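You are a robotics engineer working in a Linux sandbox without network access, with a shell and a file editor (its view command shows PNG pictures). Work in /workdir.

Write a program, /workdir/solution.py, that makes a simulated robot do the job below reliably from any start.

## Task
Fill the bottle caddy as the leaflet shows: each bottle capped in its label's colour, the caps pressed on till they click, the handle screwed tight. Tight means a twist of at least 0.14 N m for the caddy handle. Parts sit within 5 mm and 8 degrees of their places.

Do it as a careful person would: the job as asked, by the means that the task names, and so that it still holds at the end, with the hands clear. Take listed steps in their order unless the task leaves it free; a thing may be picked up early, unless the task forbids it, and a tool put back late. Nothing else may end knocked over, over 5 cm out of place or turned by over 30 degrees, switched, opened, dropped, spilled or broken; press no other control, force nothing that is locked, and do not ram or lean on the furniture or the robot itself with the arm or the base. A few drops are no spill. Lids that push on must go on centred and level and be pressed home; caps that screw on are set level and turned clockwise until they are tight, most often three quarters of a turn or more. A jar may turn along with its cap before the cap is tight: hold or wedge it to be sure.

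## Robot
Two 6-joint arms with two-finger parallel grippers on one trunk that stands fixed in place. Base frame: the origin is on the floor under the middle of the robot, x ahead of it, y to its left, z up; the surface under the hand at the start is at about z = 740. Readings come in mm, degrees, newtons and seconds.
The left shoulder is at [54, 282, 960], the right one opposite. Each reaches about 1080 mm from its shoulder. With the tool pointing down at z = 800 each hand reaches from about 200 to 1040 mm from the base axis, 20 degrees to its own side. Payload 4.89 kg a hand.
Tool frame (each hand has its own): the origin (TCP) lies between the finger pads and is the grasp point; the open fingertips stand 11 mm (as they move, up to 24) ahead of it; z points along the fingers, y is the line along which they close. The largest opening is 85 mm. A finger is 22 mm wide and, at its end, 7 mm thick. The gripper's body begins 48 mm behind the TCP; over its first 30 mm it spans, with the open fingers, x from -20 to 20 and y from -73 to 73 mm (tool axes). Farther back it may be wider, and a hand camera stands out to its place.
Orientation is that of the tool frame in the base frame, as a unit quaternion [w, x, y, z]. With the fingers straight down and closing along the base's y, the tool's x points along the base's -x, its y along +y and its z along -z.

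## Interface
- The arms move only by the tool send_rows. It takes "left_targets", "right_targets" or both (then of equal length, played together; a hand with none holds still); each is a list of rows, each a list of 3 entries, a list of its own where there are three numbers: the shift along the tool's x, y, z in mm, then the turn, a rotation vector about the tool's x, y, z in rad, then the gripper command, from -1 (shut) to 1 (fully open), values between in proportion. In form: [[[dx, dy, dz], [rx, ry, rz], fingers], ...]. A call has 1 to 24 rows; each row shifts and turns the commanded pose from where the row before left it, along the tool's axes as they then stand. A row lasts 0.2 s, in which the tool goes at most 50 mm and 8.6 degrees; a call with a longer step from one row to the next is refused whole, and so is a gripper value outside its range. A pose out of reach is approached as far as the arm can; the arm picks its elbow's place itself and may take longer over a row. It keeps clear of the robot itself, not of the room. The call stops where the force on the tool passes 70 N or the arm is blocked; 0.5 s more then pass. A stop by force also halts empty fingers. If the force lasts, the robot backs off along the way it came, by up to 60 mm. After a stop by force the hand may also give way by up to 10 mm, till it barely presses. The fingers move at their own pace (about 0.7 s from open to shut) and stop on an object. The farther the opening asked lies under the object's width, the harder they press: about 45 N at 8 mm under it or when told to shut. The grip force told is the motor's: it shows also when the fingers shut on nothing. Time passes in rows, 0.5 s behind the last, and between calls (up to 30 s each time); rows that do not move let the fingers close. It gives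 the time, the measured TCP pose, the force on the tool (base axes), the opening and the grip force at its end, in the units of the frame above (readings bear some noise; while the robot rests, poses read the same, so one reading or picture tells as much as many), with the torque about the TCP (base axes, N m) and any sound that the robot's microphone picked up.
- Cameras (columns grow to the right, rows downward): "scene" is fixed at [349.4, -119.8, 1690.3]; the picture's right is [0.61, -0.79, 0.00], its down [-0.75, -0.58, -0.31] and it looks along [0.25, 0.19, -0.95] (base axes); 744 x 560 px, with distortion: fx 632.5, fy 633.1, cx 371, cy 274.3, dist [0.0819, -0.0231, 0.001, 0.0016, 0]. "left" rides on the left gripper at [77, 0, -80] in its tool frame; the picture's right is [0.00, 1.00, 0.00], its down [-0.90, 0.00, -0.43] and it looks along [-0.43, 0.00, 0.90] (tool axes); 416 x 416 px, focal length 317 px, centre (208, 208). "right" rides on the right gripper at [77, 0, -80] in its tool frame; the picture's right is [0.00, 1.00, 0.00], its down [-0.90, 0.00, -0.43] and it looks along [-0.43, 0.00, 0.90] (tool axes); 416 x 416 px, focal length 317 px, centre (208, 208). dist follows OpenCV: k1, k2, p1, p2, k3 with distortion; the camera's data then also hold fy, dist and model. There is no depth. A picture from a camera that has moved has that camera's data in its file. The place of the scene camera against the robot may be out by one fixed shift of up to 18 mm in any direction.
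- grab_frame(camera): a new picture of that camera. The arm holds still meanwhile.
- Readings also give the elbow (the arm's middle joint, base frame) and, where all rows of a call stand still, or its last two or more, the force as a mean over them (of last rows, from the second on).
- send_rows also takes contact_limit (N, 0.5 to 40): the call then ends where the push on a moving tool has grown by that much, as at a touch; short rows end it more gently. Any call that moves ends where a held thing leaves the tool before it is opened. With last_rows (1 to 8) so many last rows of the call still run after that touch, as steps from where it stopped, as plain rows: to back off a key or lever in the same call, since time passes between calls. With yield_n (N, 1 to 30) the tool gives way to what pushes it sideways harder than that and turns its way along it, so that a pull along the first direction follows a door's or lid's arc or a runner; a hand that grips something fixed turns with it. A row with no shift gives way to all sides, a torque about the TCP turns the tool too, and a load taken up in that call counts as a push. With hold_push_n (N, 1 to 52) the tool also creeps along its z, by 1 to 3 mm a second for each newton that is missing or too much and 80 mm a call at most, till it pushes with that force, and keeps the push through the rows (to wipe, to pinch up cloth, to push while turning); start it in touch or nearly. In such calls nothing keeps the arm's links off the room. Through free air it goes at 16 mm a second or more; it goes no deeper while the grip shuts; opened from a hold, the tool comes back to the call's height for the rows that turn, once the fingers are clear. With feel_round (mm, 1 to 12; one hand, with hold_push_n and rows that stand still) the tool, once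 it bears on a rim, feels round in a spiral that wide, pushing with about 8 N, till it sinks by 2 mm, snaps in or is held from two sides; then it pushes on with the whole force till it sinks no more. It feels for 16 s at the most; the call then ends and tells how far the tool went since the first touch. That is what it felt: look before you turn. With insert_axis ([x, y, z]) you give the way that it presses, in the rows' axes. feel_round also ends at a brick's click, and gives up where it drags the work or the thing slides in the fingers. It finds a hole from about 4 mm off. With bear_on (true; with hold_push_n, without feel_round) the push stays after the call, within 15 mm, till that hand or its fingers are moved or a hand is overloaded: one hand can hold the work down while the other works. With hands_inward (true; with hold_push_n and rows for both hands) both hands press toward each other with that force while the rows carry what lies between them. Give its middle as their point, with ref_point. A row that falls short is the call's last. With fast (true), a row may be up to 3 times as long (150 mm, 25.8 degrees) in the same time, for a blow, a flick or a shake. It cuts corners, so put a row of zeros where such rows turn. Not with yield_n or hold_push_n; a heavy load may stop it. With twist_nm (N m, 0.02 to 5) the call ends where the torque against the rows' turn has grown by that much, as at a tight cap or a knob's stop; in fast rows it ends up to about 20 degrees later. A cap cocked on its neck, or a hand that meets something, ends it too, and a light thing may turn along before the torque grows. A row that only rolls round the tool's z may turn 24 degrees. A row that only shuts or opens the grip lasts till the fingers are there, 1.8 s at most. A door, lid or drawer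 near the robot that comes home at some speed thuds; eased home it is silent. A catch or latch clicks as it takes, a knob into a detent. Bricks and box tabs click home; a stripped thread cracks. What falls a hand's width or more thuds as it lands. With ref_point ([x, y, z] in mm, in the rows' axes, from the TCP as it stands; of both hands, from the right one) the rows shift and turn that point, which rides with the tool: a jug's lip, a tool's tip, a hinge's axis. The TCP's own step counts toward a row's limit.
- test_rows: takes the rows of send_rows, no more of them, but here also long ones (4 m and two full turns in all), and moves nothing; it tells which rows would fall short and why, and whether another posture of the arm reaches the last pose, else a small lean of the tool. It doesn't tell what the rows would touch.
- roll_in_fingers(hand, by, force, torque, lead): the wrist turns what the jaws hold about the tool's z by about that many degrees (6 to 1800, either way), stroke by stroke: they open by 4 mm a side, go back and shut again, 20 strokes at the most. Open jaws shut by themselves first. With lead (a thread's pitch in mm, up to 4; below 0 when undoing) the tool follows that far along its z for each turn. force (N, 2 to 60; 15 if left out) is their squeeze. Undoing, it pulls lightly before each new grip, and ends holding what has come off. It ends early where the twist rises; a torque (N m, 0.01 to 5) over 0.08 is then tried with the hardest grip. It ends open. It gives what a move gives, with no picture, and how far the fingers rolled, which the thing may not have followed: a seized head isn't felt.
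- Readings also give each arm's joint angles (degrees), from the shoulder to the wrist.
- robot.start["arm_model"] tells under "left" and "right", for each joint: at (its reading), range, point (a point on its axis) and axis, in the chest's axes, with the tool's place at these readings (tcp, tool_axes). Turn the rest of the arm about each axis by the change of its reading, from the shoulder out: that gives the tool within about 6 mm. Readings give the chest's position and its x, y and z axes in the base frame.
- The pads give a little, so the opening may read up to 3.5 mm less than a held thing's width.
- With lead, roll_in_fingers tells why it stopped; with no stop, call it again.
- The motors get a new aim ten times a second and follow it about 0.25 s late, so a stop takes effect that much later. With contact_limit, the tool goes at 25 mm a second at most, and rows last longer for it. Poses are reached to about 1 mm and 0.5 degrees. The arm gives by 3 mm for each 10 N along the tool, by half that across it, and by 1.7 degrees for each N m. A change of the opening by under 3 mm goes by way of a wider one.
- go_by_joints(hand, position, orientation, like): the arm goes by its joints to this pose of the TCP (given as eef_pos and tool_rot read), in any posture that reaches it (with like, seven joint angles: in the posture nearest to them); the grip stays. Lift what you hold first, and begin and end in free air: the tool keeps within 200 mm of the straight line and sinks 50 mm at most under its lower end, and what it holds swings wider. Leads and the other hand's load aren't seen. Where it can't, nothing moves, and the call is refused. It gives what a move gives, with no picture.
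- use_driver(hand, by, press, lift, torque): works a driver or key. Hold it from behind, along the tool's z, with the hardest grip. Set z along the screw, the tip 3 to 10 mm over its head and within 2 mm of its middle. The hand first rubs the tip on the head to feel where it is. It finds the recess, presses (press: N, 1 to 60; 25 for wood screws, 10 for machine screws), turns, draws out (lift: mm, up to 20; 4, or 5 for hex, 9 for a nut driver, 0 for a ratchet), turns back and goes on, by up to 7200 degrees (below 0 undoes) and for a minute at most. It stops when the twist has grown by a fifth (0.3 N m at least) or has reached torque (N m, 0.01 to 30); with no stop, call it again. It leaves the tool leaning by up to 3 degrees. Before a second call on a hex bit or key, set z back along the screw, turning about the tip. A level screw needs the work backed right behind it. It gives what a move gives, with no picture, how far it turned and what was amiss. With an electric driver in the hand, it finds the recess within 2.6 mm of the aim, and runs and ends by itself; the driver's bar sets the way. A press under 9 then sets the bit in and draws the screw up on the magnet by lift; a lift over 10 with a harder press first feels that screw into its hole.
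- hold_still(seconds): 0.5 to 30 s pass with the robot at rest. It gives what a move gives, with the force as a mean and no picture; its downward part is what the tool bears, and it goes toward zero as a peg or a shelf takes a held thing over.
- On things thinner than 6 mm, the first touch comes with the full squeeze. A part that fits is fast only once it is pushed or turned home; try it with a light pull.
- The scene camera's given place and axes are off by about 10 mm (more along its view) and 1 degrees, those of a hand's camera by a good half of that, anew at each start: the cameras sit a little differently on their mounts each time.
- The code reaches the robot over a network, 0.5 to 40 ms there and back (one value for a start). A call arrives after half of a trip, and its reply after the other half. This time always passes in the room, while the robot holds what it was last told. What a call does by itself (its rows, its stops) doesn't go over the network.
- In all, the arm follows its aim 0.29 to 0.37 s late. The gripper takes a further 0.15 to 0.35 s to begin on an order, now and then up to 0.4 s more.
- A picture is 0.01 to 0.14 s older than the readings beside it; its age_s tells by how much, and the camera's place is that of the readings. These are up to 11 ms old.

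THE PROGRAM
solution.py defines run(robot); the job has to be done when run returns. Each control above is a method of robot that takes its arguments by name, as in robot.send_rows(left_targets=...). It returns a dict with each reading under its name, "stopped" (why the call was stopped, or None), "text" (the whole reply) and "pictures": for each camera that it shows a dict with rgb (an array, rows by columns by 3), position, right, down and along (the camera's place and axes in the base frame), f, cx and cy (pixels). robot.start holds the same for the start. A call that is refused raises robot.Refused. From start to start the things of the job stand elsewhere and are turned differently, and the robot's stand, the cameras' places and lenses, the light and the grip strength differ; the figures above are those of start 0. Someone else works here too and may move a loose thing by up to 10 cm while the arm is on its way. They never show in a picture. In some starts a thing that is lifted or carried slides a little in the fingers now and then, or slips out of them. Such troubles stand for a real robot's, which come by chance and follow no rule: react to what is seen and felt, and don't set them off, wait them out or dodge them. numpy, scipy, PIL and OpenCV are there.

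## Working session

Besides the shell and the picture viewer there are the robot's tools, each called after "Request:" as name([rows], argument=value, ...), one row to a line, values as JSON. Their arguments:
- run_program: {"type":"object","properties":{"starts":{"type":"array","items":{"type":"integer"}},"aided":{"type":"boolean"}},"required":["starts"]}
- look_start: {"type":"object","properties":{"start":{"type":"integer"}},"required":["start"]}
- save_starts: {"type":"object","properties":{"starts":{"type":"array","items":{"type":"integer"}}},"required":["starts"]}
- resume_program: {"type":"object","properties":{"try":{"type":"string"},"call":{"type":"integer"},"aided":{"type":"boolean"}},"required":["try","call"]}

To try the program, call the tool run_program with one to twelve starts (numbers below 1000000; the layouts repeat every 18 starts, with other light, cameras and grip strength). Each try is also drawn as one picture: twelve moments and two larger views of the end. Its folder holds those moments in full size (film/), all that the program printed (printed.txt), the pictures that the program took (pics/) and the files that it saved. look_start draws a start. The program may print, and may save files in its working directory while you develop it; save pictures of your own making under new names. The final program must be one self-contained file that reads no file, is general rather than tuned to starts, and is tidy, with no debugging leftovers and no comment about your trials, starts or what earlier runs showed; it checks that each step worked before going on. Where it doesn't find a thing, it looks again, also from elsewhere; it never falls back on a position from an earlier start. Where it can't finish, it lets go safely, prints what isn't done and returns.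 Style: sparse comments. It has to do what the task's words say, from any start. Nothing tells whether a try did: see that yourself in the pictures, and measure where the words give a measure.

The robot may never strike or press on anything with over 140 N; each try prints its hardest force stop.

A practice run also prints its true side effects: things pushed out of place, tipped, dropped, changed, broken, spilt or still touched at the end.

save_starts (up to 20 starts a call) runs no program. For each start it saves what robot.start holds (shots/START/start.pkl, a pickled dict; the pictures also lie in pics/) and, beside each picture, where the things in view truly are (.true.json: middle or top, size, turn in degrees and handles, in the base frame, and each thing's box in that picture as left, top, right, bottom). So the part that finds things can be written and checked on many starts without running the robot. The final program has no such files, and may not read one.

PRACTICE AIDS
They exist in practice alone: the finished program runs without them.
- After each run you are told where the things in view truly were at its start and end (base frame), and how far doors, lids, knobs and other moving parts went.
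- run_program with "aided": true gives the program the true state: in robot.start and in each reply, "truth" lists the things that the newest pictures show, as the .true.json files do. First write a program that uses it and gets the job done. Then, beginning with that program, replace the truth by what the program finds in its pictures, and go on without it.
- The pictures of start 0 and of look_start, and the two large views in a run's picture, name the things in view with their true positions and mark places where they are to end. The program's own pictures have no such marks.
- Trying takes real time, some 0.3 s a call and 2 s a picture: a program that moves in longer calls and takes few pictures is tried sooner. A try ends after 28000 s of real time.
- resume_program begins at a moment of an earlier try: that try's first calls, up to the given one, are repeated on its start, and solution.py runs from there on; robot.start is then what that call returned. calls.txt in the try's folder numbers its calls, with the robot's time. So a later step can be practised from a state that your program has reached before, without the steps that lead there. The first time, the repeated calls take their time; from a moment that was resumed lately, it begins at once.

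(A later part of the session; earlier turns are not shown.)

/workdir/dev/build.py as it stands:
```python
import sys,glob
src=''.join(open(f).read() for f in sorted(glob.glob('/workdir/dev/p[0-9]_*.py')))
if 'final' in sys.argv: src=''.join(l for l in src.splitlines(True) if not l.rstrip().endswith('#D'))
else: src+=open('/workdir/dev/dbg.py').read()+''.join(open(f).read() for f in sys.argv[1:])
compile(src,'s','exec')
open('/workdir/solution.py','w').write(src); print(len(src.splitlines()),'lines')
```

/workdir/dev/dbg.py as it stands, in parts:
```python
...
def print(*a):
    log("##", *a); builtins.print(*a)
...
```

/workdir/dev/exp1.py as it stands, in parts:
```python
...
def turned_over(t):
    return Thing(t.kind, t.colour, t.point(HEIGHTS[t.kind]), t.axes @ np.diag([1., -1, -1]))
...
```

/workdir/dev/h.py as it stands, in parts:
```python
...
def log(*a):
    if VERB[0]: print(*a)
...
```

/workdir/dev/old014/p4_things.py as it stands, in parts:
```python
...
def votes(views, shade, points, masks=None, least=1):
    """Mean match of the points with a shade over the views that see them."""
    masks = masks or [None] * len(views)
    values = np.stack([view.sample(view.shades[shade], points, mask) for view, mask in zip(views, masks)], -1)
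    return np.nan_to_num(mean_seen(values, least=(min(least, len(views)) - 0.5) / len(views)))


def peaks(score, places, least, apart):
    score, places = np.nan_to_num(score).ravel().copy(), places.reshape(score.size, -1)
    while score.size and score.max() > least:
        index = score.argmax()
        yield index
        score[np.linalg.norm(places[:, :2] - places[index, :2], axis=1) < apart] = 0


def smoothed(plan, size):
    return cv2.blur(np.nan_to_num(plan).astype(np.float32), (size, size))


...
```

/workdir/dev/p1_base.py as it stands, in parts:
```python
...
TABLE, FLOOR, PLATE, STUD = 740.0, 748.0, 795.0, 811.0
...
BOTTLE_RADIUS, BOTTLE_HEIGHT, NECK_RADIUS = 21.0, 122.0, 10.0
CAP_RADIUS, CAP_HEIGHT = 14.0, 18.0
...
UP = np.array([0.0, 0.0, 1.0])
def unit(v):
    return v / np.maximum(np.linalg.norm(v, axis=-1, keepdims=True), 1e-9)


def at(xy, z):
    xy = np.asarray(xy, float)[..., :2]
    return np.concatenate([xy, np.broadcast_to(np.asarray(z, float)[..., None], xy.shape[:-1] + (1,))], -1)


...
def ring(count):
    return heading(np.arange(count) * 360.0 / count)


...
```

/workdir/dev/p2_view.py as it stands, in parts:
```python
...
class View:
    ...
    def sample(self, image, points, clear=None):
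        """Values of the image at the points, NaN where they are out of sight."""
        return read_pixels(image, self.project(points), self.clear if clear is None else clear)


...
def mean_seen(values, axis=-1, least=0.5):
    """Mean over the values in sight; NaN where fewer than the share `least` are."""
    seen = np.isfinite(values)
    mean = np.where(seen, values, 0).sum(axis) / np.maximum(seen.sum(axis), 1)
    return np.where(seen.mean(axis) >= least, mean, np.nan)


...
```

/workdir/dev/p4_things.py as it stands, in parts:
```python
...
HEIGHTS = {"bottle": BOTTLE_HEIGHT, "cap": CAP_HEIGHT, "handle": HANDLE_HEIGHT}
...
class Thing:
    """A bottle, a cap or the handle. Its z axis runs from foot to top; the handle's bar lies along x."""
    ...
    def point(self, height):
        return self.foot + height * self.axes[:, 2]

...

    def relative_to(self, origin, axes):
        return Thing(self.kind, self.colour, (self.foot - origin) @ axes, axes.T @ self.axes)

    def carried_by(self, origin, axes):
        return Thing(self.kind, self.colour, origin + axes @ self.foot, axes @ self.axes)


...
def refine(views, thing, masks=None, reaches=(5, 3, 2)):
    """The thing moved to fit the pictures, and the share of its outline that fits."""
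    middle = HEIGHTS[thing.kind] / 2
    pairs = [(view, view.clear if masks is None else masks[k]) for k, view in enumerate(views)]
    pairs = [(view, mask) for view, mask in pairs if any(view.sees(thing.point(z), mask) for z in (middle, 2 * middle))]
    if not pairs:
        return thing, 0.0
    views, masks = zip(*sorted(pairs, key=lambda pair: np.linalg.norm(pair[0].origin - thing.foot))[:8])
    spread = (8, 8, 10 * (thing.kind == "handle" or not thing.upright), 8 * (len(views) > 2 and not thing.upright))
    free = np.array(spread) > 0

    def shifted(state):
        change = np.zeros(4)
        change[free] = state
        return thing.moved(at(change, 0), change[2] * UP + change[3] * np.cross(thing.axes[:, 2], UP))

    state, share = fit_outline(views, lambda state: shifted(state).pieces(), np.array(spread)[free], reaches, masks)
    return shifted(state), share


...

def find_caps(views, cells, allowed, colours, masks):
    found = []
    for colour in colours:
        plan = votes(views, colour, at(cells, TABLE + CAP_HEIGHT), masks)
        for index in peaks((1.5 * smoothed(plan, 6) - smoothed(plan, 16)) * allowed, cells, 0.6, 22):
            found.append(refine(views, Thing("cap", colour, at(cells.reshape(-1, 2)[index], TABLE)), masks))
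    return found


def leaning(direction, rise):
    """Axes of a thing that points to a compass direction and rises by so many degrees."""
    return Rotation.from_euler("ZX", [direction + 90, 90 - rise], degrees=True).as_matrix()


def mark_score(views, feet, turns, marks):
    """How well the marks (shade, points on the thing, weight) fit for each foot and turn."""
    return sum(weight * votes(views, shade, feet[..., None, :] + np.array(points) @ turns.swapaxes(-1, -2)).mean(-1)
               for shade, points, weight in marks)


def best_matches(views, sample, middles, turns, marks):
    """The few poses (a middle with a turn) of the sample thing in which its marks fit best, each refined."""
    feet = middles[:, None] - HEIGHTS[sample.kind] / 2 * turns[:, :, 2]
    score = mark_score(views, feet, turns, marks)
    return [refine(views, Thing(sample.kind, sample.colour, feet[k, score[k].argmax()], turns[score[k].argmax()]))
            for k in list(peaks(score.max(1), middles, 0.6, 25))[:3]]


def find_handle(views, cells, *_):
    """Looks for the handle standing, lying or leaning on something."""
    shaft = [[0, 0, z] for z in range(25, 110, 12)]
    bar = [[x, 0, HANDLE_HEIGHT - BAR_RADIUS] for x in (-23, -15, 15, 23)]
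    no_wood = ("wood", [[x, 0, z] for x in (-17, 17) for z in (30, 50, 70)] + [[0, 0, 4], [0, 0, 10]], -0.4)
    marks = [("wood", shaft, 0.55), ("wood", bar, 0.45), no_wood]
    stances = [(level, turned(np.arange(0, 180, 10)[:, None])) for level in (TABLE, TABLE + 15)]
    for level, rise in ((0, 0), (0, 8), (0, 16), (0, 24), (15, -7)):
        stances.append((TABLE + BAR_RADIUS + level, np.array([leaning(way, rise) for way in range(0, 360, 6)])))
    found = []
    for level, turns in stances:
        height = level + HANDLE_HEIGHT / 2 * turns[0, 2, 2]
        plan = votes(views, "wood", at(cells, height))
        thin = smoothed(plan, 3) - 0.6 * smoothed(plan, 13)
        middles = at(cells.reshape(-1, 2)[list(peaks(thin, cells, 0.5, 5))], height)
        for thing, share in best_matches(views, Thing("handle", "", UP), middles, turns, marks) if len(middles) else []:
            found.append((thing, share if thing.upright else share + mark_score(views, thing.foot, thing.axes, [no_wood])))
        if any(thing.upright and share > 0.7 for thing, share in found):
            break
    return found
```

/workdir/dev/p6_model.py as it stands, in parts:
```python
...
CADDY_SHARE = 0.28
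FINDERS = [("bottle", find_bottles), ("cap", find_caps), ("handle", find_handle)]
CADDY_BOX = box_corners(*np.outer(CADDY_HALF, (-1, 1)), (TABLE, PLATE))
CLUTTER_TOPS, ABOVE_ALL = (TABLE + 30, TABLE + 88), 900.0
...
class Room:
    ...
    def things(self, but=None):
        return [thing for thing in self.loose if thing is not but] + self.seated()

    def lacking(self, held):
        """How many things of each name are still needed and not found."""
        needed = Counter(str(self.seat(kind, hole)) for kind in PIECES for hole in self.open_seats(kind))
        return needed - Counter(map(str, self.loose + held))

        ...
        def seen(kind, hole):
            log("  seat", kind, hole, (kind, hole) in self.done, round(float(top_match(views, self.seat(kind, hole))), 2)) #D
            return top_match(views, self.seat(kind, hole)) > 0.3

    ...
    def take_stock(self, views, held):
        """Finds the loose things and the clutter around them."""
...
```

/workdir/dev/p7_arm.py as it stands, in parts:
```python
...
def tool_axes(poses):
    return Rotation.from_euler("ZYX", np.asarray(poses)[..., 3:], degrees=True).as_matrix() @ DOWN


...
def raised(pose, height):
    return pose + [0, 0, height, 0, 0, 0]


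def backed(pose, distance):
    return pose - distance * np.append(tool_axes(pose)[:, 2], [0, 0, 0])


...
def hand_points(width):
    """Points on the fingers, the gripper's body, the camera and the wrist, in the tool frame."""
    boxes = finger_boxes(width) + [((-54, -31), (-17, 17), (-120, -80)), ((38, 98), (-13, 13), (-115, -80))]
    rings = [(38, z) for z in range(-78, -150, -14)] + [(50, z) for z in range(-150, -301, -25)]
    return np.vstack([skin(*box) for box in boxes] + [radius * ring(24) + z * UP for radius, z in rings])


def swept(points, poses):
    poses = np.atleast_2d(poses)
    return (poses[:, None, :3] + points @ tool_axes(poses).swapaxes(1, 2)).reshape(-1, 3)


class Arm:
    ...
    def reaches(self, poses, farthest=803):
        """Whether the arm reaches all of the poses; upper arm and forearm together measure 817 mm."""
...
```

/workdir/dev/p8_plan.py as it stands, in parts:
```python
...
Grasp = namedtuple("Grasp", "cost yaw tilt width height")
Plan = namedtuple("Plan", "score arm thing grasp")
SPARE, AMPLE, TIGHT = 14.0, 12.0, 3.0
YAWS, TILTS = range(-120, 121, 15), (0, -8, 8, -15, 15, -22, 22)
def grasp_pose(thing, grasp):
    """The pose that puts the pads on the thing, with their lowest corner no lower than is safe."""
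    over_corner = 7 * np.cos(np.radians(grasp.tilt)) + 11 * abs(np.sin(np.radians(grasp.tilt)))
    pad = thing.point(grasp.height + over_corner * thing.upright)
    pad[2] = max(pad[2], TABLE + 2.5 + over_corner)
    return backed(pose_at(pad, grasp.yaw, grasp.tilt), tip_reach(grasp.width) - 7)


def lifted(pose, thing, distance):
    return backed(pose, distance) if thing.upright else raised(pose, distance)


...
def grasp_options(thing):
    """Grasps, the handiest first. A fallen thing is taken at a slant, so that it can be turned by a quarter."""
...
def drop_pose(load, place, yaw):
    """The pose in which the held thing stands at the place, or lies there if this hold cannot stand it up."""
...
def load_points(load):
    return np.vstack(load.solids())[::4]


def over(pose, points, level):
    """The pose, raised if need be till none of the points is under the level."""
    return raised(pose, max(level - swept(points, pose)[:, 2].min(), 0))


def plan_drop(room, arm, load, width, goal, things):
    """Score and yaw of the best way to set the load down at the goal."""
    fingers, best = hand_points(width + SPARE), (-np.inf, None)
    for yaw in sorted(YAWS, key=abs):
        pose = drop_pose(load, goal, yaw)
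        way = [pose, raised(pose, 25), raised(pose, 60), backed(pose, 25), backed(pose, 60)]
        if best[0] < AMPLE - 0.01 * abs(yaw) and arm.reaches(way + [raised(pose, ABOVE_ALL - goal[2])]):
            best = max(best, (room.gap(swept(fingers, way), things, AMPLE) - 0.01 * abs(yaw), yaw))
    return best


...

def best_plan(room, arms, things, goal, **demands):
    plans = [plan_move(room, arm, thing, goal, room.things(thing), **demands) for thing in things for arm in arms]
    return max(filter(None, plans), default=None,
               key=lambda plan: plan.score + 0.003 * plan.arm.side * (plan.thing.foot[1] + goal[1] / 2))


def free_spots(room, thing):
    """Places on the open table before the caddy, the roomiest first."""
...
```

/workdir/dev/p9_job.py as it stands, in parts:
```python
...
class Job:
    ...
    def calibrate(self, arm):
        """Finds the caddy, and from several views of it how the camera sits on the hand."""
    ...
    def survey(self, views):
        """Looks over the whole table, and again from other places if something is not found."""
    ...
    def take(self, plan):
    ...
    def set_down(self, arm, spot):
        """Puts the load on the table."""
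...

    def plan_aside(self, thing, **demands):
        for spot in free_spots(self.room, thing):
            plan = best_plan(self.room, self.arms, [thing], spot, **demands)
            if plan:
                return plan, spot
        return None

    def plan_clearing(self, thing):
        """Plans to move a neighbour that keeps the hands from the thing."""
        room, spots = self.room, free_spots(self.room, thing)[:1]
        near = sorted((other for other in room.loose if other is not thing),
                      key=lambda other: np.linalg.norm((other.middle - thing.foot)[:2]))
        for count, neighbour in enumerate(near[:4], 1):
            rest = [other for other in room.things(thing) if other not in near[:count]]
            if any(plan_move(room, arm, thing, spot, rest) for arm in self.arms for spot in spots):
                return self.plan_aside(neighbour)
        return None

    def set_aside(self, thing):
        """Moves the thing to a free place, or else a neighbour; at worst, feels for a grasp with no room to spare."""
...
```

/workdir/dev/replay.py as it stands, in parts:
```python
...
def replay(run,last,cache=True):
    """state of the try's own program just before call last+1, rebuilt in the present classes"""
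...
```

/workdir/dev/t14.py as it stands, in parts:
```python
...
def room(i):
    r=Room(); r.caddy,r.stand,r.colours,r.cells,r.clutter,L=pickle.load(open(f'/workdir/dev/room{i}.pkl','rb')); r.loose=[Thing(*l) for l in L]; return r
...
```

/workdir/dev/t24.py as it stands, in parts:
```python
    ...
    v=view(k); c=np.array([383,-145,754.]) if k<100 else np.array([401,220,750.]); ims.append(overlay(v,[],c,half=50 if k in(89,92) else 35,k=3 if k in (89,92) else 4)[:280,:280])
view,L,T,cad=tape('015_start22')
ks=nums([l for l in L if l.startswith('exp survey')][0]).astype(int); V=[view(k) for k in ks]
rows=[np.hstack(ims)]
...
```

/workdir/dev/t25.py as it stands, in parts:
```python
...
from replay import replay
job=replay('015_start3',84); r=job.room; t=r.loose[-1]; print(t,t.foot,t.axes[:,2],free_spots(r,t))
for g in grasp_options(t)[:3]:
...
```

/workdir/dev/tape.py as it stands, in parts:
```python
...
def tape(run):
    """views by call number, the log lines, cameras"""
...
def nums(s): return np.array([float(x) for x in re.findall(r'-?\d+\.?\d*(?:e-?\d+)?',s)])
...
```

```bash
cd /workdir/dev; cat > ed.py <<'E'
def sub(f,a,b,n=1):
    s=open(f).read(); assert s.count(a)>=1,(f,a[:60]); open(f,'w').write(s.replace(a,b) if n==0 else s.replace(a,b,n))
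def cut(f,a,b,new=''):
    s=open(f).read(); i=s.index(a); j=s.index(b,i) if b else len(s); open(f,'w').write(s[:i]+new+s[j:]); return s[i:j]
E
python3 - <<'E'
from ed import *
cut('p8_plan.py','def plan_drop(','def best_plan(','''def approach_gap(room, arm, thing, grasp, things):
    """Room for the open fingers on their way to the grasp; none if the arm does not reach."""
    way = [backed(grasp_pose(thing, grasp), distance) for distance in (0, 15, 30, 50, 75, 100, 130)]
    return room.gap(swept(hand_points(grasp.width + SPARE), way), things, AMPLE) if arm.reaches(way) else -np.inf


def plan_drop(room, arm, load, width, goal, things):
    """Score and yaw of the best way to set the load down at the goal, with room to stand it up if it lies there."""
    fingers, best = hand_points(width + SPARE), (-np.inf, None)
    for yaw in sorted(YAWS, key=abs):
        pose = drop_pose(load, goal, yaw)
        way = [pose, raised(pose, 25), raised(pose, 60), backed(pose, 25), backed(pose, 60)]
        if best[0] < AMPLE - 0.01 * abs(yaw) and arm.reaches(way + [raised(pose, ABOVE_ALL - goal[2])]):
            gap = room.gap(swept(fingers, way), things, AMPLE)
            there = load.carried_by(pose[:3], tool_axes(pose))
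            if not there.upright:
                next_gaps = [approach_gap(room, arm, there, grasp, things) for grasp in grasp_options(there)[:2]]
                gap = min(gap, max(*next_gaps, 0) + TIGHT)
            if gap - 0.01 * abs(yaw) > best[0]:
                best = (gap - 0.01 * abs(yaw), yaw)
    return best


def plan_move(room, arm, thing, goal, things, level_only=False, least=TIGHT):
    """The best grasp with which the arm can take the thing to the goal; None if there is too little room."""
    failed = [yaw for foot, yaw in room.failed_grasps if np.linalg.norm(foot - thing.foot) < 10]
    best, drops = None, {}
    for grasp in grasp_options(thing):
        if best and best.score >= AMPLE - grasp.cost:
            break
        pose, hold = grasp_pose(thing, grasp), (grasp.tilt, grasp.height)
        load = thing.relative_to(pose[:3], tool_axes(pose))
        lift = [lifted(pose, thing, distance) for distance in (30, 50, 72)]
        if (level_only and grasp.tilt) or not arm.reaches(over(lift[-1], load_points(load), ABOVE_ALL)):
            continue
        gap = approach_gap(room, arm, thing, grasp, things)
        if gap > least:
            if hold not in drops:
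                drops[hold] = plan_drop(room, arm, load, grasp.width, goal, things)[0]
            gap = min(gap, drops[hold] + 2)
            if thing.upright:
                gap = min(gap, room.gap(swept(load_points(load), lift), things, AMPLE) + 6)
            score = gap - grasp.cost - 6 * sum(abs(yaw - grasp.yaw) < 40 for yaw in failed)
            if drops[hold] > TIGHT and gap > least and (not best or score > best.score):
                best = Plan(score, arm, thing, grasp)
    return best


''')
sub('p4_things.py','    def relative_to(','''    def turned_over(self):
        return Thing(self.kind, self.colour, self.point(HEIGHTS[self.kind]), self.axes * [1, -1, -1])

    def relative_to(''')
lean=cut('p4_things.py','def leaning(','def find_handle(')
cut('p4_things.py','def find_caps(','def find_handle(',lean+'''def find_fallen_bottles(views, cells, allowed, colours, masks):
    label = [[x, 0, z] for x in (-12, 0, 12) for z in (55, 65, 75)]
    neck, ends = [[0, 0, z] for z in (108, 113, 118)], [[0, 0, z] for z in (15, 25, 105)]
    found = []
    for colour in colours:
        marks = [(colour, label, 0.5), ("grey", neck, 0.5), (colour, ends, -0.3)]
        for level, rise in ((0, 0), (0, 12), (0, 24), (20, -12)):
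            turns = np.array([leaning(way, rise) for way in range(0, 360, 6)])
            height = TABLE + BOTTLE_RADIUS + level + BOTTLE_HEIGHT / 2 * turns[0, 2, 2]
            plan = votes(views, colour, at(cells, height), masks)
            patches = list(peaks((1.4 * smoothed(plan, 8) - smoothed(plan, 22)) * allowed, cells, 0.7, 6))
            middles = at(cells.reshape(-1, 2)[patches], height)
            matches = best_matches(views, Thing("bottle", colour, UP), middles, turns, marks)
            found += [(bottle, share) for bottle, share in matches if share > 0.35]
    return found


def hollowness(views, cap, height):
    """How much darker the middle of an end of the cap is than its rim; a value in between if it is not seen."""
    end, across = cap.point(height), ring(12) @ cap.axes.T
    facing = [view for view in views if unit(view.origin - end) @ unit(end - cap.middle) > 0.35]
    depths = [mean_seen(view.sample(view.light, end + 12 * across) - view.sample(view.light, end + 4 * across))
              for view in facing]
    depths = [depth for depth in depths if np.isfinite(depth)]
    return np.median(depths) if depths else 0.25


def find_caps(views, cells, allowed, colours, masks):
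    """Looks for caps that stand, lie on their side or are upside down."""
    found = []
    for colour in colours:
        plan = votes(views, colour, at(cells, TABLE + CAP_HEIGHT), masks)
        for index in peaks((1.5 * smoothed(plan, 6) - smoothed(plan, 16)) * allowed, cells, 0.6, 22):
            place = cells.reshape(-1, 2)[index]
            cap, share = refine(views, Thing("cap", colour, at(place, TABLE)), masks)
            for axes in [leaning(way, 0) for way in range(0, 180, 30) if 0.2 < share < 0.75]:
                foot = at(place, TABLE + CAP_RADIUS) - CAP_HEIGHT / 2 * axes[:, 2]
                lying, lying_share = refine(views, Thing("cap", colour, foot, axes), masks, (8, 5, 3, 2))
                if lying_share - 0.1 > share:
                    cap, share = lying, lying_share - 0.1
            log("  hollow", cap, cap.foot, round(share, 2), round(hollowness(views, cap, CAP_HEIGHT), 2), round(hollowness(views, cap, 0), 2)) if share > 0.45 else None #D
            wrong_way = hollowness(views, cap, CAP_HEIGHT) > hollowness(views, cap, 0)
            found.append((cap.turned_over() if wrong_way else cap, share))
    return found


''')
sub('p4_things.py','''each refined."""
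    feet =''','''each refined."""
    if not len(middles):
        return []
    feet =''')
sub('p4_things.py',' turns, marks) if len(middles) else []:',' turns, marks):')
sub('p4_things.py','''            found.append((thing, share if thing.upright else share + mark_score(views, thing.foot, thing.axes, [no_wood])))''',
'''            doubt = 0 if thing.upright else mark_score(views, thing.foot, thing.axes, [no_wood])
            found.append((thing, share + doubt))''')
sub('p4_things.py','''    spread = (8, 8, 10 * (thing.kind == "handle" or not thing.upright), 8 * (len(views) > 2 and not thing.upright))''',
'''    lying = not (thing.upright or thing.flipped)
    spread = (8, 8, 10 * (lying or thing.kind == "handle"), 8 * (lying and thing.kind != "cap" and len(views) > 2))''')
sub('p6_model.py','("bottle", find_bottles), ','("bottle", find_bottles), ("bottle", find_fallen_bottles), ')
E
cat > t26.py <<'E'
from tape import *
import h,time
from replay import replay
view,L,T,cad=tape('015_start22'); job=replay('015_start22',66); r=job.room
ks=nums([l for l in L if l.startswith('exp survey')][0]).astype(int); V=[view(k) for k in ks[:14]]
h.log=lambda *a: print(*a) if a[0]=='  hollow' else None
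t=time.time(); r.take_stock(V,[]); print(r.lacking([]),time.time()-t,[(str(t),t.axes[2,2]) for t in r.loose if not t.upright])
job=replay('015_start3',60); r=job.room; print(len(r.loose))
cap=[t for t in r.loose if t.kind=='cap' and t.foot[1]<-180 and t.foot[0]<420][0]
t=time.time(); plan,spot=job.plan_aside(cap); print(plan.grasp,spot,time.time()-t)
load=cap.relative_to(grasp_pose(cap,plan.grasp)[:3],tool_axes(grasp_pose(cap,plan.grasp))); print(plan_drop(r,plan.arm,load,28,spot,r.things(cap)))
E
OMP_NUM_THREADS=1 python3 t26.py; grep "^##" ../runs/013*/log.txt
```

```text
  hollow blue cap [493.3 104.  740. ] 0.82 -0.03 0.25
  hollow blue cap [506.3  80.1 740. ] 0.63 0.79 0.25
  hollow green cap [418.4 127.5 740. ] 0.97 0.02 0.25
  hollow green cap [535.7 -93.2 740. ] 0.91 0.07 0.25
  hollow red cap [856.1 336.8 740. ] 0.98 0.01 0.25
  hollow red cap [590.6 -22.4 740. ] 0.92 0.05 0.25
  hollow yellow cap [478.3  -1.3 740. ] 0.76 0.02 0.25
  hollow yellow cap [498.5 316.7 740. ] 0.74 -0.03 0.25
Counter() 4.531810522079468 [('blue cap', np.float64(-1.0))]
0
../runs/013_start0/log.txt:## 17 done
../runs/013_start3/log.txt:## Looking again: the blue cap is not where it was.
../runs/013_start3/log.txt:## 17 doneTraceback (most recent call last):
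  File "/workdir/dev/t26.py", line 9, in <module>
    cap=[t for t in r.loose if t.kind=='cap' and t.foot[1]<-180 and t.foot[0]<420][0]
        ~~~~~~~~~~~~~~~~~~~~~~~~~~~~~~~~~~~~~~~~~~~~~~~~~~~~~~~~~~~~~~~~~~~~~~~~~~^^^
IndexError: list index out of range
```

```bash
cd /workdir/dev; python3 - <<'E'
from ed import *
sub('p8_plan.py','''                next_gaps = [approach_gap(room, arm, there, grasp, things) for grasp in grasp_options(there)[:2]]
                gap = min(gap, max(*next_gaps, 0) + TIGHT)''','''                righting = [grasp for grasp in grasp_options(there) if grasp.cost < 1]
                gap = min(gap, TIGHT + 1 + max(0, *(approach_gap(room, arm, there, grasp, things) for grasp in righting)))''')
E
sed -i "s/replay('015_start3',60)/replay('015_start3',64)/" t26.py; OMP_NUM_THREADS=1 python3 t26.py | tail -3
cat > exp2.py <<'E'

normal_work = Job.work
def exp_work(job):
    room = job.room
    job.survey([view for arm in job.arms for view in job.calibrate(arm)])
    caps = [t for t in room.loose if t.kind == "cap"]; bottles = [t for t in room.loose if t.kind == "bottle"]
    def best_of(things):
        for t in things:
            if t not in room.loose: continue
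            u = t.turned_over(); room.loose[room.loose.index(t)] = u
            choice = job.plan_aside(u)
            if choice: return choice
            room.loose[room.loose.index(u)] = t
    real_options, real_sight = grasp_options, job.sight
    try:
        globals()["grasp_options"] = lambda t: sorted(Grasp(0.01 * abs(yaw), yaw, tilt, 42, 62) for yaw in YAWS for tilt in (-45, 45)) if t.kind == "bottle" and t.flipped else real_options(t)
        plan, spot = best_of(bottles); job.sight = lambda *a: None
        job.take(plan); job.set_down(plan.arm, spot); job.sight = real_sight
        room.loose[-1] = room.loose[-1].turned_over(); print("made", room.loose[-1], room.loose[-1].foot, room.loose[-1].axes[:, 2])
        for k in range(2):
            plan, spot = best_of(caps)
            job.take(plan); job.set_down(plan.arm, spot)
            if k == 0: job.set_aside(room.loose[-1])
            room.loose[-1] = room.loose[-1].turned_over(); print("made", room.loose[-1], room.loose[-1].foot, room.loose[-1].axes[:, 2])
    except (Mishap, Stuck) as m:
        print("exp:", m)
    job.sight = real_sight; globals()["grasp_options"] = real_options
    job.calibrate = lambda arm: []
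    normal_work(job)
Job.work = exp_work
E
python3 build.py exp2.py
```

```text
17
Grasp(cost=0.15, yaw=-15, tilt=-45, width=28, height=9) [ 382.8 -145.6  740. ] 1.103031873703003
(3.85, -15)
1502 lines
```

```bash
cd /workdir/dev; python3 - <<'E'
from ed import *
cut('p9_job.py','    def plan_aside(','    def plan_clearing(','''    def plan_aside(self, thing, **demands):
        """The best plan to move the thing to a free place, with that place."""
        room = self.room
        options = [(best_plan(room, self.arms, [thing], spot, **demands), spot) for spot in free_spots(room, thing)]
        return max((option for option in options if option[0]), key=lambda option: round(option[0].score), default=None)

''')
E
OMP_NUM_THREADS=1 python3 t26.py | tail -2; python3 build.py exp2.py
```

```text
Grasp(cost=0.15, yaw=-15, tilt=-45, width=28, height=9) [352.78 294.37 740.  ] 4.15186333656311
(np.float64(10.27720387845659), 0)
1501 lines
```

Request:
run_program(starts=[22,25,30,34])

```text
start 22: the program ran to its end; ended at 449 s after 281 calls; force stops 0; side effects: none; picture: runs/016_start22/film.png
truly, at the start (base frame, mm): bottle caddy middle [737.0, 10.0, 775.0], turned -87.0 degrees; small vinegar bottle middle [591.0, 104.0, 801.0], turned -38.0 degrees; small vinegar bottle middle [381.0, -135.0, 801.0], turned 44.0 degrees; small soy sauce bottle middle [755.0, -204.0, 801.0], turned -18.0 degrees; small soy sauce bottle middle [785.0, 254.0, 801.0], turned 135.0 degrees; small fish sauce bottle middle [637.0, 186.0, 801.0], turned 94.0 degrees; small fish sauce bottle middle [672.0, -199.0, 801.0], turned 20.0 degrees; small cooking oil bottle middle [480.0, 172.0, 801.0], turned 174.0 degrees; small cooking oil bottle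 middle [858.0, -288.0, 801.0], turned -39.0 degrees; bottle cap middle [535.0, -93.0, 749.0], turned 44.0 degrees; bottle cap middle [417.0, 131.0, 749.0], turned 141.0 degrees; bottle cap middle [855.0, 338.0, 749.0], turned -90.0 degrees; bottle cap middle [591.0, -29.0, 749.0], turned -66.0 degrees; bottle cap middle [494.0, 103.0, 749.0], turned 72.0 degrees; bottle cap middle [540.0, 29.0, 749.0], turned -49.0 degrees; bottle cap middle [501.0, 318.0, 749.0], turned 75.0 degrees
truly, at the end (base frame, mm): bottle caddy middle [737.0, 10.0, 775.0], turned -87.0 degrees; small vinegar bottle middle [772.0, 108.0, 809.0], turned -39.0 degrees; small vinegar bottle middle [381.0, -135.0, 801.0], turned 44.0 degrees; small soy sauce bottle middle [755.0, -204.0, 801.0], turned -18.0 degrees; small soy sauce bottle middle [774.0, 45.0, 809.0], turned 136.0 degrees; small fish sauce bottle middle [637.0, 186.0, 801.0], turned 94.0 degrees; small fish sauce bottle middle [778.0, -21.0, 809.0], turned 20.0 degrees; small cooking oil bottle middle [480.0, 172.0, 801.0], turned 174.0 degrees; small cooking oil bottle middle [466.0, -210.0, 761.0], turned 165.0 degrees; bottle cap middle [535.0, -93.0, 749.0], turned 44.0 degrees; bottle cap middle [417.0, 131.0, 749.0], turned 141.0 degrees; bottle cap middle [855.0, 338.0, 749.0], turned -90.0 degrees; bottle cap middle [591.0, -29.0, 749.0], turned -66.0 degrees; bottle cap middle [494.0, 103.0, 749.0], turned 72.0 degrees; bottle cap middle [540.0, 29.0, 749.0], turned -49.0 degrees; bottle cap middle [501.0, 318.0, 749.0], turned 75.0 degrees
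made yellow bottle [ 483.5 -151.3  761. ] [-0.3 -1.  -0. ]
exp: the green cap is no longer where it was
Looking again: the yellow cap is no longer where it was.
Looking again: the yellow cap is no longer where it was.
Looking again: the yellow cap is no longer where it was.
Stopped: the yellow cap is no longer where it was.
Not done: yellow bottle, green bottle, red bottle, blue bottle, yellow bottle, green cap, red cap, blue cap, yellow cap, green cap, red cap, blue cap, yellow cap, handle.

start 25: the program ran to its end; ended at 593 s after 387 calls; force stops 0; side effects: none; picture: runs/016_start25/film.png
truly, at the start (base frame, mm): bottle caddy middle [609.0, -34.0, 775.0], turned -90.0 degrees; small vinegar bottle middle [344.0, 95.0, 801.0], turned 99.0 degrees; small vinegar bottle middle [692.0, -249.0, 801.0], turned -3.0 degrees; small soy sauce bottle middle [817.0, -312.0, 801.0], turned -121.0 degrees; small soy sauce bottle middle [569.0, 219.0, 801.0], turned -141.0 degrees; small fish sauce bottle middle [661.0, 163.0, 801.0], turned -77.0 degrees; small fish sauce bottle middle [471.0, -80.0, 801.0], turned 86.0 degrees; small cooking oil bottle middle [425.0, 281.0, 801.0], turned 170.0 degrees; small cooking oil bottle middle [528.0, -216.0, 801.0], turned -9.0 degrees; bottle cap middle [461.0, 101.0, 749.0], turned 96.0 degrees; bottle cap middle [705.0, 257.0, 749.0], turned -43.0 degrees; bottle cap middle [378.0, -13.0, 749.0], turned 127.0 degrees; bottle cap middle [438.0, -12.0, 749.0], turned 30.0 degrees; bottle cap middle [633.0, -217.0, 749.0], turned -96.0 degrees; bottle cap middle [508.0, 136.0, 749.0], turned -94.0 degrees; bottle cap middle [725.0, -29.0, 749.0], turned 101.0 degrees
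truly, at the end (base frame, mm): bottle caddy middle [609.0, -34.0, 775.0], turned -90.0 degrees; small vinegar bottle middle [571.0, 63.0, 809.0], turned 100.0 degrees; small vinegar bottle middle [647.0, 64.0, 809.0], turned -3.0 degrees; small soy sauce bottle middle [571.0, -1.0, 809.0], turned -166.0 degrees; small soy sauce bottle middle [646.0, -3.0, 809.0], turned -141.0 degrees; small fish sauce bottle middle [648.0, -66.0, 809.0], turned -77.0 degrees; small fish sauce bottle middle [570.0, -65.0, 809.0], turned 87.0 degrees; small cooking oil bottle middle [646.0, -130.0, 809.0], turned 169.0 degrees; small cooking oil bottle middle [339.0, -173.0, 761.0], turned 75.0 degrees; bottle cap middle [461.0, 101.0, 749.0], turned 96.0 degrees; bottle cap middle [705.0, 257.0, 749.0], turned -43.0 degrees; bottle cap middle [378.0, -13.0, 749.0], turned 127.0 degrees; bottle cap middle [438.0, -12.0, 749.0], turned 30.0 degrees; bottle cap middle [633.0, -217.0, 749.0], turned -96.0 degrees; bottle cap middle [508.0, 136.0, 749.0], turned -94.0 degrees; bottle cap middle [338.0, 186.0, 749.0], turned 71.0 degrees
made yellow bottle [ 397.6 -189.3  761. ] [-1.   0.3 -0. ]
exp: the caddy is no longer where it was
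Not done: yellow bottle, green cap, red cap, blue cap, yellow cap, green cap, red cap, blue cap, yellow cap, handle.

start 30: the program ran to its end; ended at 1023 s after 698 calls; force stops 0; side effects: none; picture: runs/016_start30/film.png
truly, at the start (base frame, mm): bottle caddy middle [710.0, 120.0, 775.0], turned -90.0 degrees; small vinegar bottle middle [611.0, 354.0, 801.0], turned 99.0 degrees; small vinegar bottle middle [770.0, -59.0, 801.0], turned 4.0 degrees; small soy sauce bottle middle [698.0, -88.0, 801.0], turned 68.0 degrees; small soy sauce bottle middle [803.0, 332.0, 801.0], turned 129.0 degrees; small fish sauce bottle middle [878.0, 409.0, 801.0], turned 46.0 degrees; small fish sauce bottle middle [428.0, -79.0, 801.0], turned -159.0 degrees; small cooking oil bottle middle [445.0, 307.0, 801.0], turned 21.0 degrees; small cooking oil bottle middle [833.0, -157.0, 801.0], turned -95.0 degrees; bottle cap middle [833.0, 102.0, 749.0], turned -50.0 degrees; bottle cap middle [506.0, 426.0, 749.0], turned 130.0 degrees; bottle cap middle [523.0, -60.0, 749.0], turned -152.0 degrees; bottle cap middle [542.0, 237.0, 749.0], turned -148.0 degrees; bottle cap middle [536.0, -136.0, 749.0], turned 176.0 degrees; bottle cap middle [548.0, 150.0, 749.0], turned -4.0 degrees; bottle cap middle [568.0, 5.0, 749.0], turned -71.0 degrees
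truly, at the end (base frame, mm): bottle caddy middle [710.0, 120.0, 775.0], turned -90.0 degrees; small vinegar bottle middle [749.0, 215.0, 809.0], turned 100.0 degrees; small vinegar bottle middle [671.0, 217.0, 809.0], turned 5.0 degrees; small soy sauce bottle middle [673.0, 152.0, 809.0], turned 68.0 degrees; small soy sauce bottle middle [747.0, 152.0, 809.0], turned 130.0 degrees; small fish sauce bottle middle [747.0, 90.0, 809.0], turned 45.0 degrees; small fish sauce bottle middle [673.0, 88.0, 809.0], turned -159.0 degrees; small cooking oil bottle middle [749.0, 24.0, 809.0], turned 21.0 degrees; small cooking oil bottle middle [672.0, 23.0, 809.0], turned -142.0 degrees; bottle cap middle [671.0, 217.0, 863.0], turned -50.0 degrees; bottle cap middle [749.0, 215.0, 863.0], turned -171.0 degrees; bottle cap middle [673.0, 152.0, 863.0], turned -152.0 degrees; bottle cap middle [747.0, 152.0, 863.0], turned -147.0 degrees; bottle cap middle [673.0, 88.0, 863.0], turned 139.0 degrees; bottle cap middle [747.0, 90.0, 863.0], turned -5.0 degrees; bottle cap middle [672.0, 23.0, 863.0], turned -72.0 degrees
made yellow bottle [401.2  26.7 761. ] [ 1.  -0.3 -0. ]
exp: the fingers did not close squarely on the blue cap
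The caddy is filled, capped and has its handle.

start 34: the program ran to its end; ended at 720 s after 460 calls; force stops 0; side effects: none; picture: runs/016_start34/film.png
truly, at the start (base frame, mm): bottle caddy middle [660.0, 20.0, 775.0], turned -90.0 degrees; small vinegar bottle middle [620.0, 215.0, 801.0], turned 155.0 degrees; small vinegar bottle middle [413.0, -124.0, 801.0], turned 154.0 degrees; small soy sauce bottle middle [721.0, -200.0, 801.0], turned -23.0 degrees; small soy sauce bottle middle [499.0, 46.0, 801.0], turned -56.0 degrees; small fish sauce bottle middle [392.0, 40.0, 801.0], turned 21.0 degrees; small fish sauce bottle middle [648.0, -206.0, 801.0], turned 45.0 degrees; small cooking oil bottle middle [627.0, 315.0, 801.0], turned 161.0 degrees; small cooking oil bottle middle [824.0, -255.0, 801.0], turned 173.0 degrees; bottle cap middle [476.0, -138.0, 749.0], turned -143.0 degrees; bottle cap middle [720.0, 307.0, 749.0], turned 32.0 degrees; bottle cap middle [488.0, 285.0, 749.0], turned -158.0 degrees; bottle cap middle [626.0, -276.0, 749.0], turned -119.0 degrees; bottle cap middle [781.0, 96.0, 749.0], turned 87.0 degrees; bottle cap middle [548.0, 263.0, 749.0], turned -72.0 degrees; bottle cap middle [439.0, -39.0, 749.0], turned 20.0 degrees
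truly, at the end (base frame, mm): bottle caddy middle [660.0, 20.0, 775.0], turned -90.0 degrees; small vinegar bottle middle [698.0, 117.0, 809.0], turned 155.0 degrees; small vinegar bottle middle [622.0, 117.0, 809.0], turned 154.0 degrees; small soy sauce bottle middle [697.0, 51.0, 809.0], turned -24.0 degrees; small soy sauce bottle middle [621.0, 52.0, 809.0], turned -56.0 degrees; small fish sauce bottle middle [623.0, -12.0, 809.0], turned 21.0 degrees; small fish sauce bottle middle [697.0, -13.0, 809.0], turned 45.0 degrees; small cooking oil bottle middle [390.0, 183.0, 761.0], turned 105.0 degrees; small cooking oil bottle middle [699.0, -76.0, 809.0], turned 173.0 degrees; bottle cap middle [476.0, -138.0, 749.0], turned -143.0 degrees; bottle cap middle [391.0, -196.0, 753.0], turned 69.0 degrees; bottle cap middle [488.0, 285.0, 749.0], turned -158.0 degrees; bottle cap middle [626.0, -276.0, 749.0], turned -119.0 degrees; bottle cap middle [510.0, -20.0, 749.0], turned 162.0 degrees; bottle cap middle [529.0, 209.0, 753.0], turned 0.0 degrees; bottle cap middle [439.0, -39.0, 749.0], turned 20.0 degrees
made yellow bottle [449.8 194.5 761. ] [-1.  -0.3 -0. ]
made green bottle [440.3 110.3 862. ] [-0.  0. -1.]
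made green cap [ 381.7 -197.7  754. ] [ 1.  -0.3 -0. ]
Looking again: the yellow bottle is not where it was.
Looking again: the yellow bottle is not where it was.
Looking again: the yellow bottle is not where it was.
Stopped: the yellow bottle is not where it was.
Not done: yellow bottle, green cap, red cap, blue cap, yellow cap, green cap, red cap, blue cap, yellow cap, handle.
```

```bash
cd /workdir; for s in 22 25 34 30; do echo "== $s"; grep -n "^##\|^take\|^survey" runs/016_start$s/log.txt | sed -E 's/survey \[([0-9]+),.* ([0-9]+)\] /survey \1..\2 /' | awk '{ $0=substr($0,1,110); print }' | tr -s ' ' | grep -v "take \(red\|blue\|green\) bottle" | head -22; done
```

```text
== 22
102:survey 3..52 lacking {}
103:take yellow bottle [ 857.1 -288.3 862. ] right [ 859.8 -298.4 810.4 -75. 45. 0. ] 8.8
126:## made yellow bottle [ 483.5 -151.3 761. ] [-0.3 -1. -0. ]
127:take blue cap [493.8 102.8 758. ] left [483.8 97. 766.7 30. -45. 0. ] 5.1
134:## exp: the green cap is no longer where it was
213:survey 82..111 lacking {}
295:take yellow bottle [480.1 171.3 740. ] right [480.1 171.3 871.7 0. 0. 0. ] 12.0
298:## Looking again: the yellow cap is no longer where it was.
370:survey 176..204 lacking {}
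371:take yellow bottle [479.9 171.5 740. ] right [479.9 171.5 871.7 0. 0. 0. ] 12.0
375:## Looking again: the yellow cap is no longer where it was.
448:survey 209..238 lacking {}
449:take yellow bottle [479.8 171.3 740. ] right [479.8 171.3 871.7 0. 0. 0. ] 12.0
458:## Looking again: the yellow cap is no longer where it was.
534:survey 247..276 lacking {}
535:take yellow bottle [479.7 171. 740. ] right [479.7 171. 871.7 0. 0. 0. ] 12.0
539:## Stopped: the yellow cap is no longer where it was.
542:## Not done: yellow bottle, green bottle, red bottle, blue bottle, yellow bottle, green cap, red cap, blue
== 25
99:survey 3..53 lacking {}
100:take yellow bottle [ 527.8 -215.4 862. ] right [ 535.1 -222.8 810.4 -45. 45. 0. ] 11.6
121:## made yellow bottle [ 397.6 -189.3 761. ] [-1. 0.3 -0. ]
122:take red cap [437.4 -11.9 758. ] left [426. -11.9 766.7 0. -45. 0. ] 6.6
136:## exp: the caddy is no longer where it was
213:survey 86..114 lacking {'yellow bottle': 1}
292:survey 86..148 lacking {'yellow bottle': 1}
293:take yellow cap [724.5 -29.3 740. ] left [722.2 -29.3 770.5 0. -8. 0. ] 8.1
405:take yellow bottle [425.1 280.7 740. ] left [425.1 280.7 871.7 0. 0. 0. ] 12.0
589:survey 324..352 lacking {'yellow bottle': 1}
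661:survey 324..385 lacking {'yellow bottle': 1}
664:## Not done: yellow bottle, green cap, red cap, blue cap, yellow cap, green cap, red cap, blue cap, yellow
== 34
112:survey 3..53 lacking {}
113:take yellow bottle [627.3 315.1 862. ] left [637.8 315.1 810.4 0. 45. 0. ] 12.0
130:## made yellow bottle [449.8 194.5 761. ] [-1. -0.3 -0. ]
131:take blue cap [547.3 263.5 758. ] left [536.2 260.6 766.7 15. -45. 0. ] 4.9
186:## made green bottle [440.3 110.3 862. ] [-0. 0. -1.]
187:take green cap [720.2 307.5 758. ] left [708.8 307.5 766.7 0. -45. 0. ] 11.5
215:## made green cap [ 381.7 -197.7 754. ] [ 1. -0.3 -0. ]
302:survey 137..165 lacking {}
303:take blue cap [781.4 95.3 740. ] left [777.2 95.3 771.2 0. -15. 0. ] 7.4
415:take yellow bottle [ 823.2 -255.5 740. ] right [ 823.2 -255.5 871.7 0. 0. 0. ] 12.0
516:take yellow bottle [495.5 205.2 761. ] left [431.8 193.3 770.2 10.6 -41.9 0. ] 11.6
526:## Looking again: the yellow bottle is not where it was.
613:survey 336..366 lacking {}
614:take yellow bottle [495.2 205.4 761. ] left [431.6 193.7 770.9 10.5 -41.2 0. ] 11.6
624:## Looking again: the yellow bottle is not where it was.
710:survey 376..407 lacking {}
711:take yellow bottle [495.3 207.1 761. ] left [431.8 193.9 769.8 11.8 -42.2 0. ] 11.6
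722:## Looking again: the yellow bottle is not where it was.
811:survey 419..450 lacking {}
812:take yellow bottle [495.2 205.8 761. ] left [431.8 192.5 769.9 11.8 -42.1 0. ] 11.6
821:## Stopped: the yellow bottle is not where it was.
827:## Not done: yellow bottle, green cap, red cap, blue cap, yellow cap, green cap, red cap, blue cap, yellow
== 30
113:survey 3..60 lacking {}
114:take yellow bottle [ 833.4 -156.9 862. ] right [ 833.4 -167.4 810.4 90. -45. 0. ] 4.3
133:## made yellow bottle [401.2 26.7 761. ] [ 1. -0.3 -0. ]
134:take blue cap [ 536.5 -135.8 758. ] right [ 528.4 -143.9 766.7 45. -45. 0. ] 11.1
165:take blue cap [448.4 201.1 754. ] right [420.9 201. 766.7 0.2 -45. 0. ] 11.5
186:## exp: the fingers did not close squarely on the blue cap
275:survey 121..155 lacking {}
276:take green cap [833.4 102.3 740. ] left [829.2 102.3 771.2 0. -15. 0. ] 6.1
389:take yellow bottle [445.1 307. 740. ] left [445.1 307. 871.7 0. 0. 0. ] 12.0
502:take yellow bottle [358.3 42.1 761. ] left [435.3 22.5 772.6 -14.3 39.8 0. ] 12.0
529:take yellow bottle [441.3 320.7 740. ] left [441.3 320.7 871.7 0. 0. 0. ] 12.0
555:take green cap [506.2 425.7 740. ] left [506.2 425.7 769.2 -60. 0. 0. ] 10.3
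583:take red cap [542.6 236.7 740. ] left [542.6 236.7 769.2 0. 0. 0. ] 10.9
614:take blue cap [548.7 150. 740. ] left [548.7 150. 769.2 0. 0. 0. ] 10.9
645:take yellow cap [470. 108.7 740. ] left [470. 108.7 769.2 0. 0. 0. ] 10.9
677:take green cap [570.1 81. 740. ] left [570.1 81. 769.2 0. 0. 0. ] 10.9
707:take red cap [523.1 -60.2 740. ] left [523.1 -60.2 769.2 0. 0. 0. ] 10.9
738:take yellow cap [568.2 5.6 740. ] left [568.2 5.6 769.2 0. 0. 0. ] 10.9
764:take blue cap [429.2 201.9 754. ] left [456.6 202.3 766.7 0.9 45. 0. ] 10.6
787:take blue cap [440. 210.2 740. ] left [440. 210.2 769.2 0. 0. 0. ] 10.9
818:take handle [ 624.3 -135.4 755. ] right [ 624.3 -135.4 888.8 88.2 0. 0. ] 11.1
990:survey 664..697 lacking {}
```

```bash
cd /workdir/dev; f(){ sed -n "$2" ../runs/016_start$1/log.txt | grep -v "    #" | sed 's/ F \[.*w / w /' | cut -c1-110; echo; }; f 22 '127,134p;295,298p;371,375p'; f 25 '122,136p'; f 34 '516,526p'; f 30 '155,186p' | tail -19
```

```text
take blue cap [493.8 102.8 758. ] left [483.8  97.  766.7  30.  -45.    0. ] 5.1
    l 133.7 [ 399.7  421.  1129.4   -0.1   -0.1    0.1] w 42.1   
    r 135.0 [ 453.3 -260.5  922.5   75.   -45.    -0.1] w 56.4   
    r 138.8 [ 400.9 -421.  1127.1    0.1   -0.     0.1] w 56.4   
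    l 142.3 [406.   53.6 924.5  29.9 -45.2   0. ] w 42.1   
    l 143.5 [402.1  49.4 857.6  30.3 -44.9  -0.3] w 42.1   
    pic 78
## exp: the green cap is no longer where it was
take yellow bottle [480.1 171.3 740. ] right [480.1 171.3 871.7   0.    0.    0. ] 12.0
    r 279.8 [480.8 171.3 945.4  -0.1  -0.3  -0.3] w 33.7   
    pic 174
## Looking again: the yellow cap is no longer where it was.
take yellow bottle [479.9 171.5 740. ] right [479.9 171.5 871.7   0.    0.    0. ] 12.0
    l 331.6 [ 400.   417.8 1131.6   -0.1    0.     0.2] w 34.4   
    r 335.2 [479.5 171.3 947.6   0.1  -0.1  -0.1] w 33.7   
    pic 207
## Looking again: the yellow cap is no longer where it was.

take red cap [437.4 -11.9 758. ] left [426.  -11.9 766.7   0.  -45.    0. ] 6.6
    l 114.9 [ 399.9  419.7 1128.7   -0.3   -0.1   -0.3] w 42.6   
    r 116.9 [ 287.8 -160.2  923.3  -14.9  -44.6    0. ] w 56.4   
    r 119.9 [ 399.5 -421.4 1128.7   -0.3    0.     0. ] w 56.4   
    l 122.7 [335.4  -9.9 924.9   0.1 -45.    0.1] w 42.6   
    l 123.7 [334.6 -13.2 858.8   0.  -45.    0. ] w 42.6   
    pic 77
  seen [ 1.4 -0.4  0. ] 0.96 0.0 True
    l 128.8 [409.2 -13.6 782.    0.  -45.    0. ] w 42.6 {'contact_limit': 6}  
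    pic 79
  seen [ 0.3 -0.1  0. ] 0.63 0.0 True
    l 129.8 [410.6 -12.2 783.8   0.  -45.    0. ] w 42.6   
    l 131.4 [426.7 -12.4 766.9   0.  -44.9   0. ] w 42.6 {'contact_limit': 4}  
    pic 82
## exp: the caddy is no longer where it was

take yellow bottle [495.5 205.2 761. ] left [431.8 193.3 770.2  10.6 -41.9   0. ] 11.6
    l 511.8 [623.7 -12.1 939.8   0.    0.1   0. ] w 55.6   
    l 514.1 [346.1 177.5 923.3  10.7 -42.1  -0.1] w 55.6   
    l 515.2 [347.4 176.  867.1  10.2 -42.    0.3] w 55.6   
    pic 330
  seen [-0.2 -0.9  0. ] 0.26 -2.3 True
    l 520.2 [414.3 193.2 786.6  10.5 -41.8   0.4] w 55.6 {'contact_limit': 6}  
    pic 332
  seen [-29.   -4.8   0. ] 0.09 3.4 True
## Looking again: the yellow bottle is not where it was.

    r 183.5 [331.  201.8 900.2   0.4 -44.9  -0.3] w 41.5   
    pic 105
  seen [-1.   1.3  0. ] 1.0 0.6 True
    r 184.7 [333.3 201.2 897.5   0.4 -44.9  -0.3] w 41.5 {'contact_limit': 6}  
    pic 107
  seen [-0.3 -0.4  0. ] 1.0 -0.2 True
    r 185.8 [333.2 201.3 897.4   0.4 -44.9  -0.3] w 41.5   
    r 186.7 [333.2 201.3 897.4   0.4 -44.9  -0.3] w 41.5   
    r 187.6 [333.2 201.3 897.5   0.4 -44.9  -0.3] w 41.5   
    r 188.4 [333.2 201.3 897.4   0.4 -44.9  -0.3] w 41.5   
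    r 189.3 [333.2 201.3 897.5   0.4 -44.9  -0.3] w 41.5   
    r 190.2 [333.7 201.  896.3   0.4 -44.9  -0.3] w 41.5 {'contact_limit': 4}  
    r 191.2 [333.7 201.1 896.4   0.4 -44.9  -0.3] w 41.5 {'contact_limit': 4}  
    pic 115
  seen [-0.2  0.4  0. ] 1.0 0.4 True
    r 193.0 [333.8 201.  896.4   0.4 -44.9  -0.3] w 0.1   
    r 194.5 [333.8 201.  896.4   0.4 -44.9  -0.3] w 41.9   
## exp: the fingers did not close squarely on the blue cap
```

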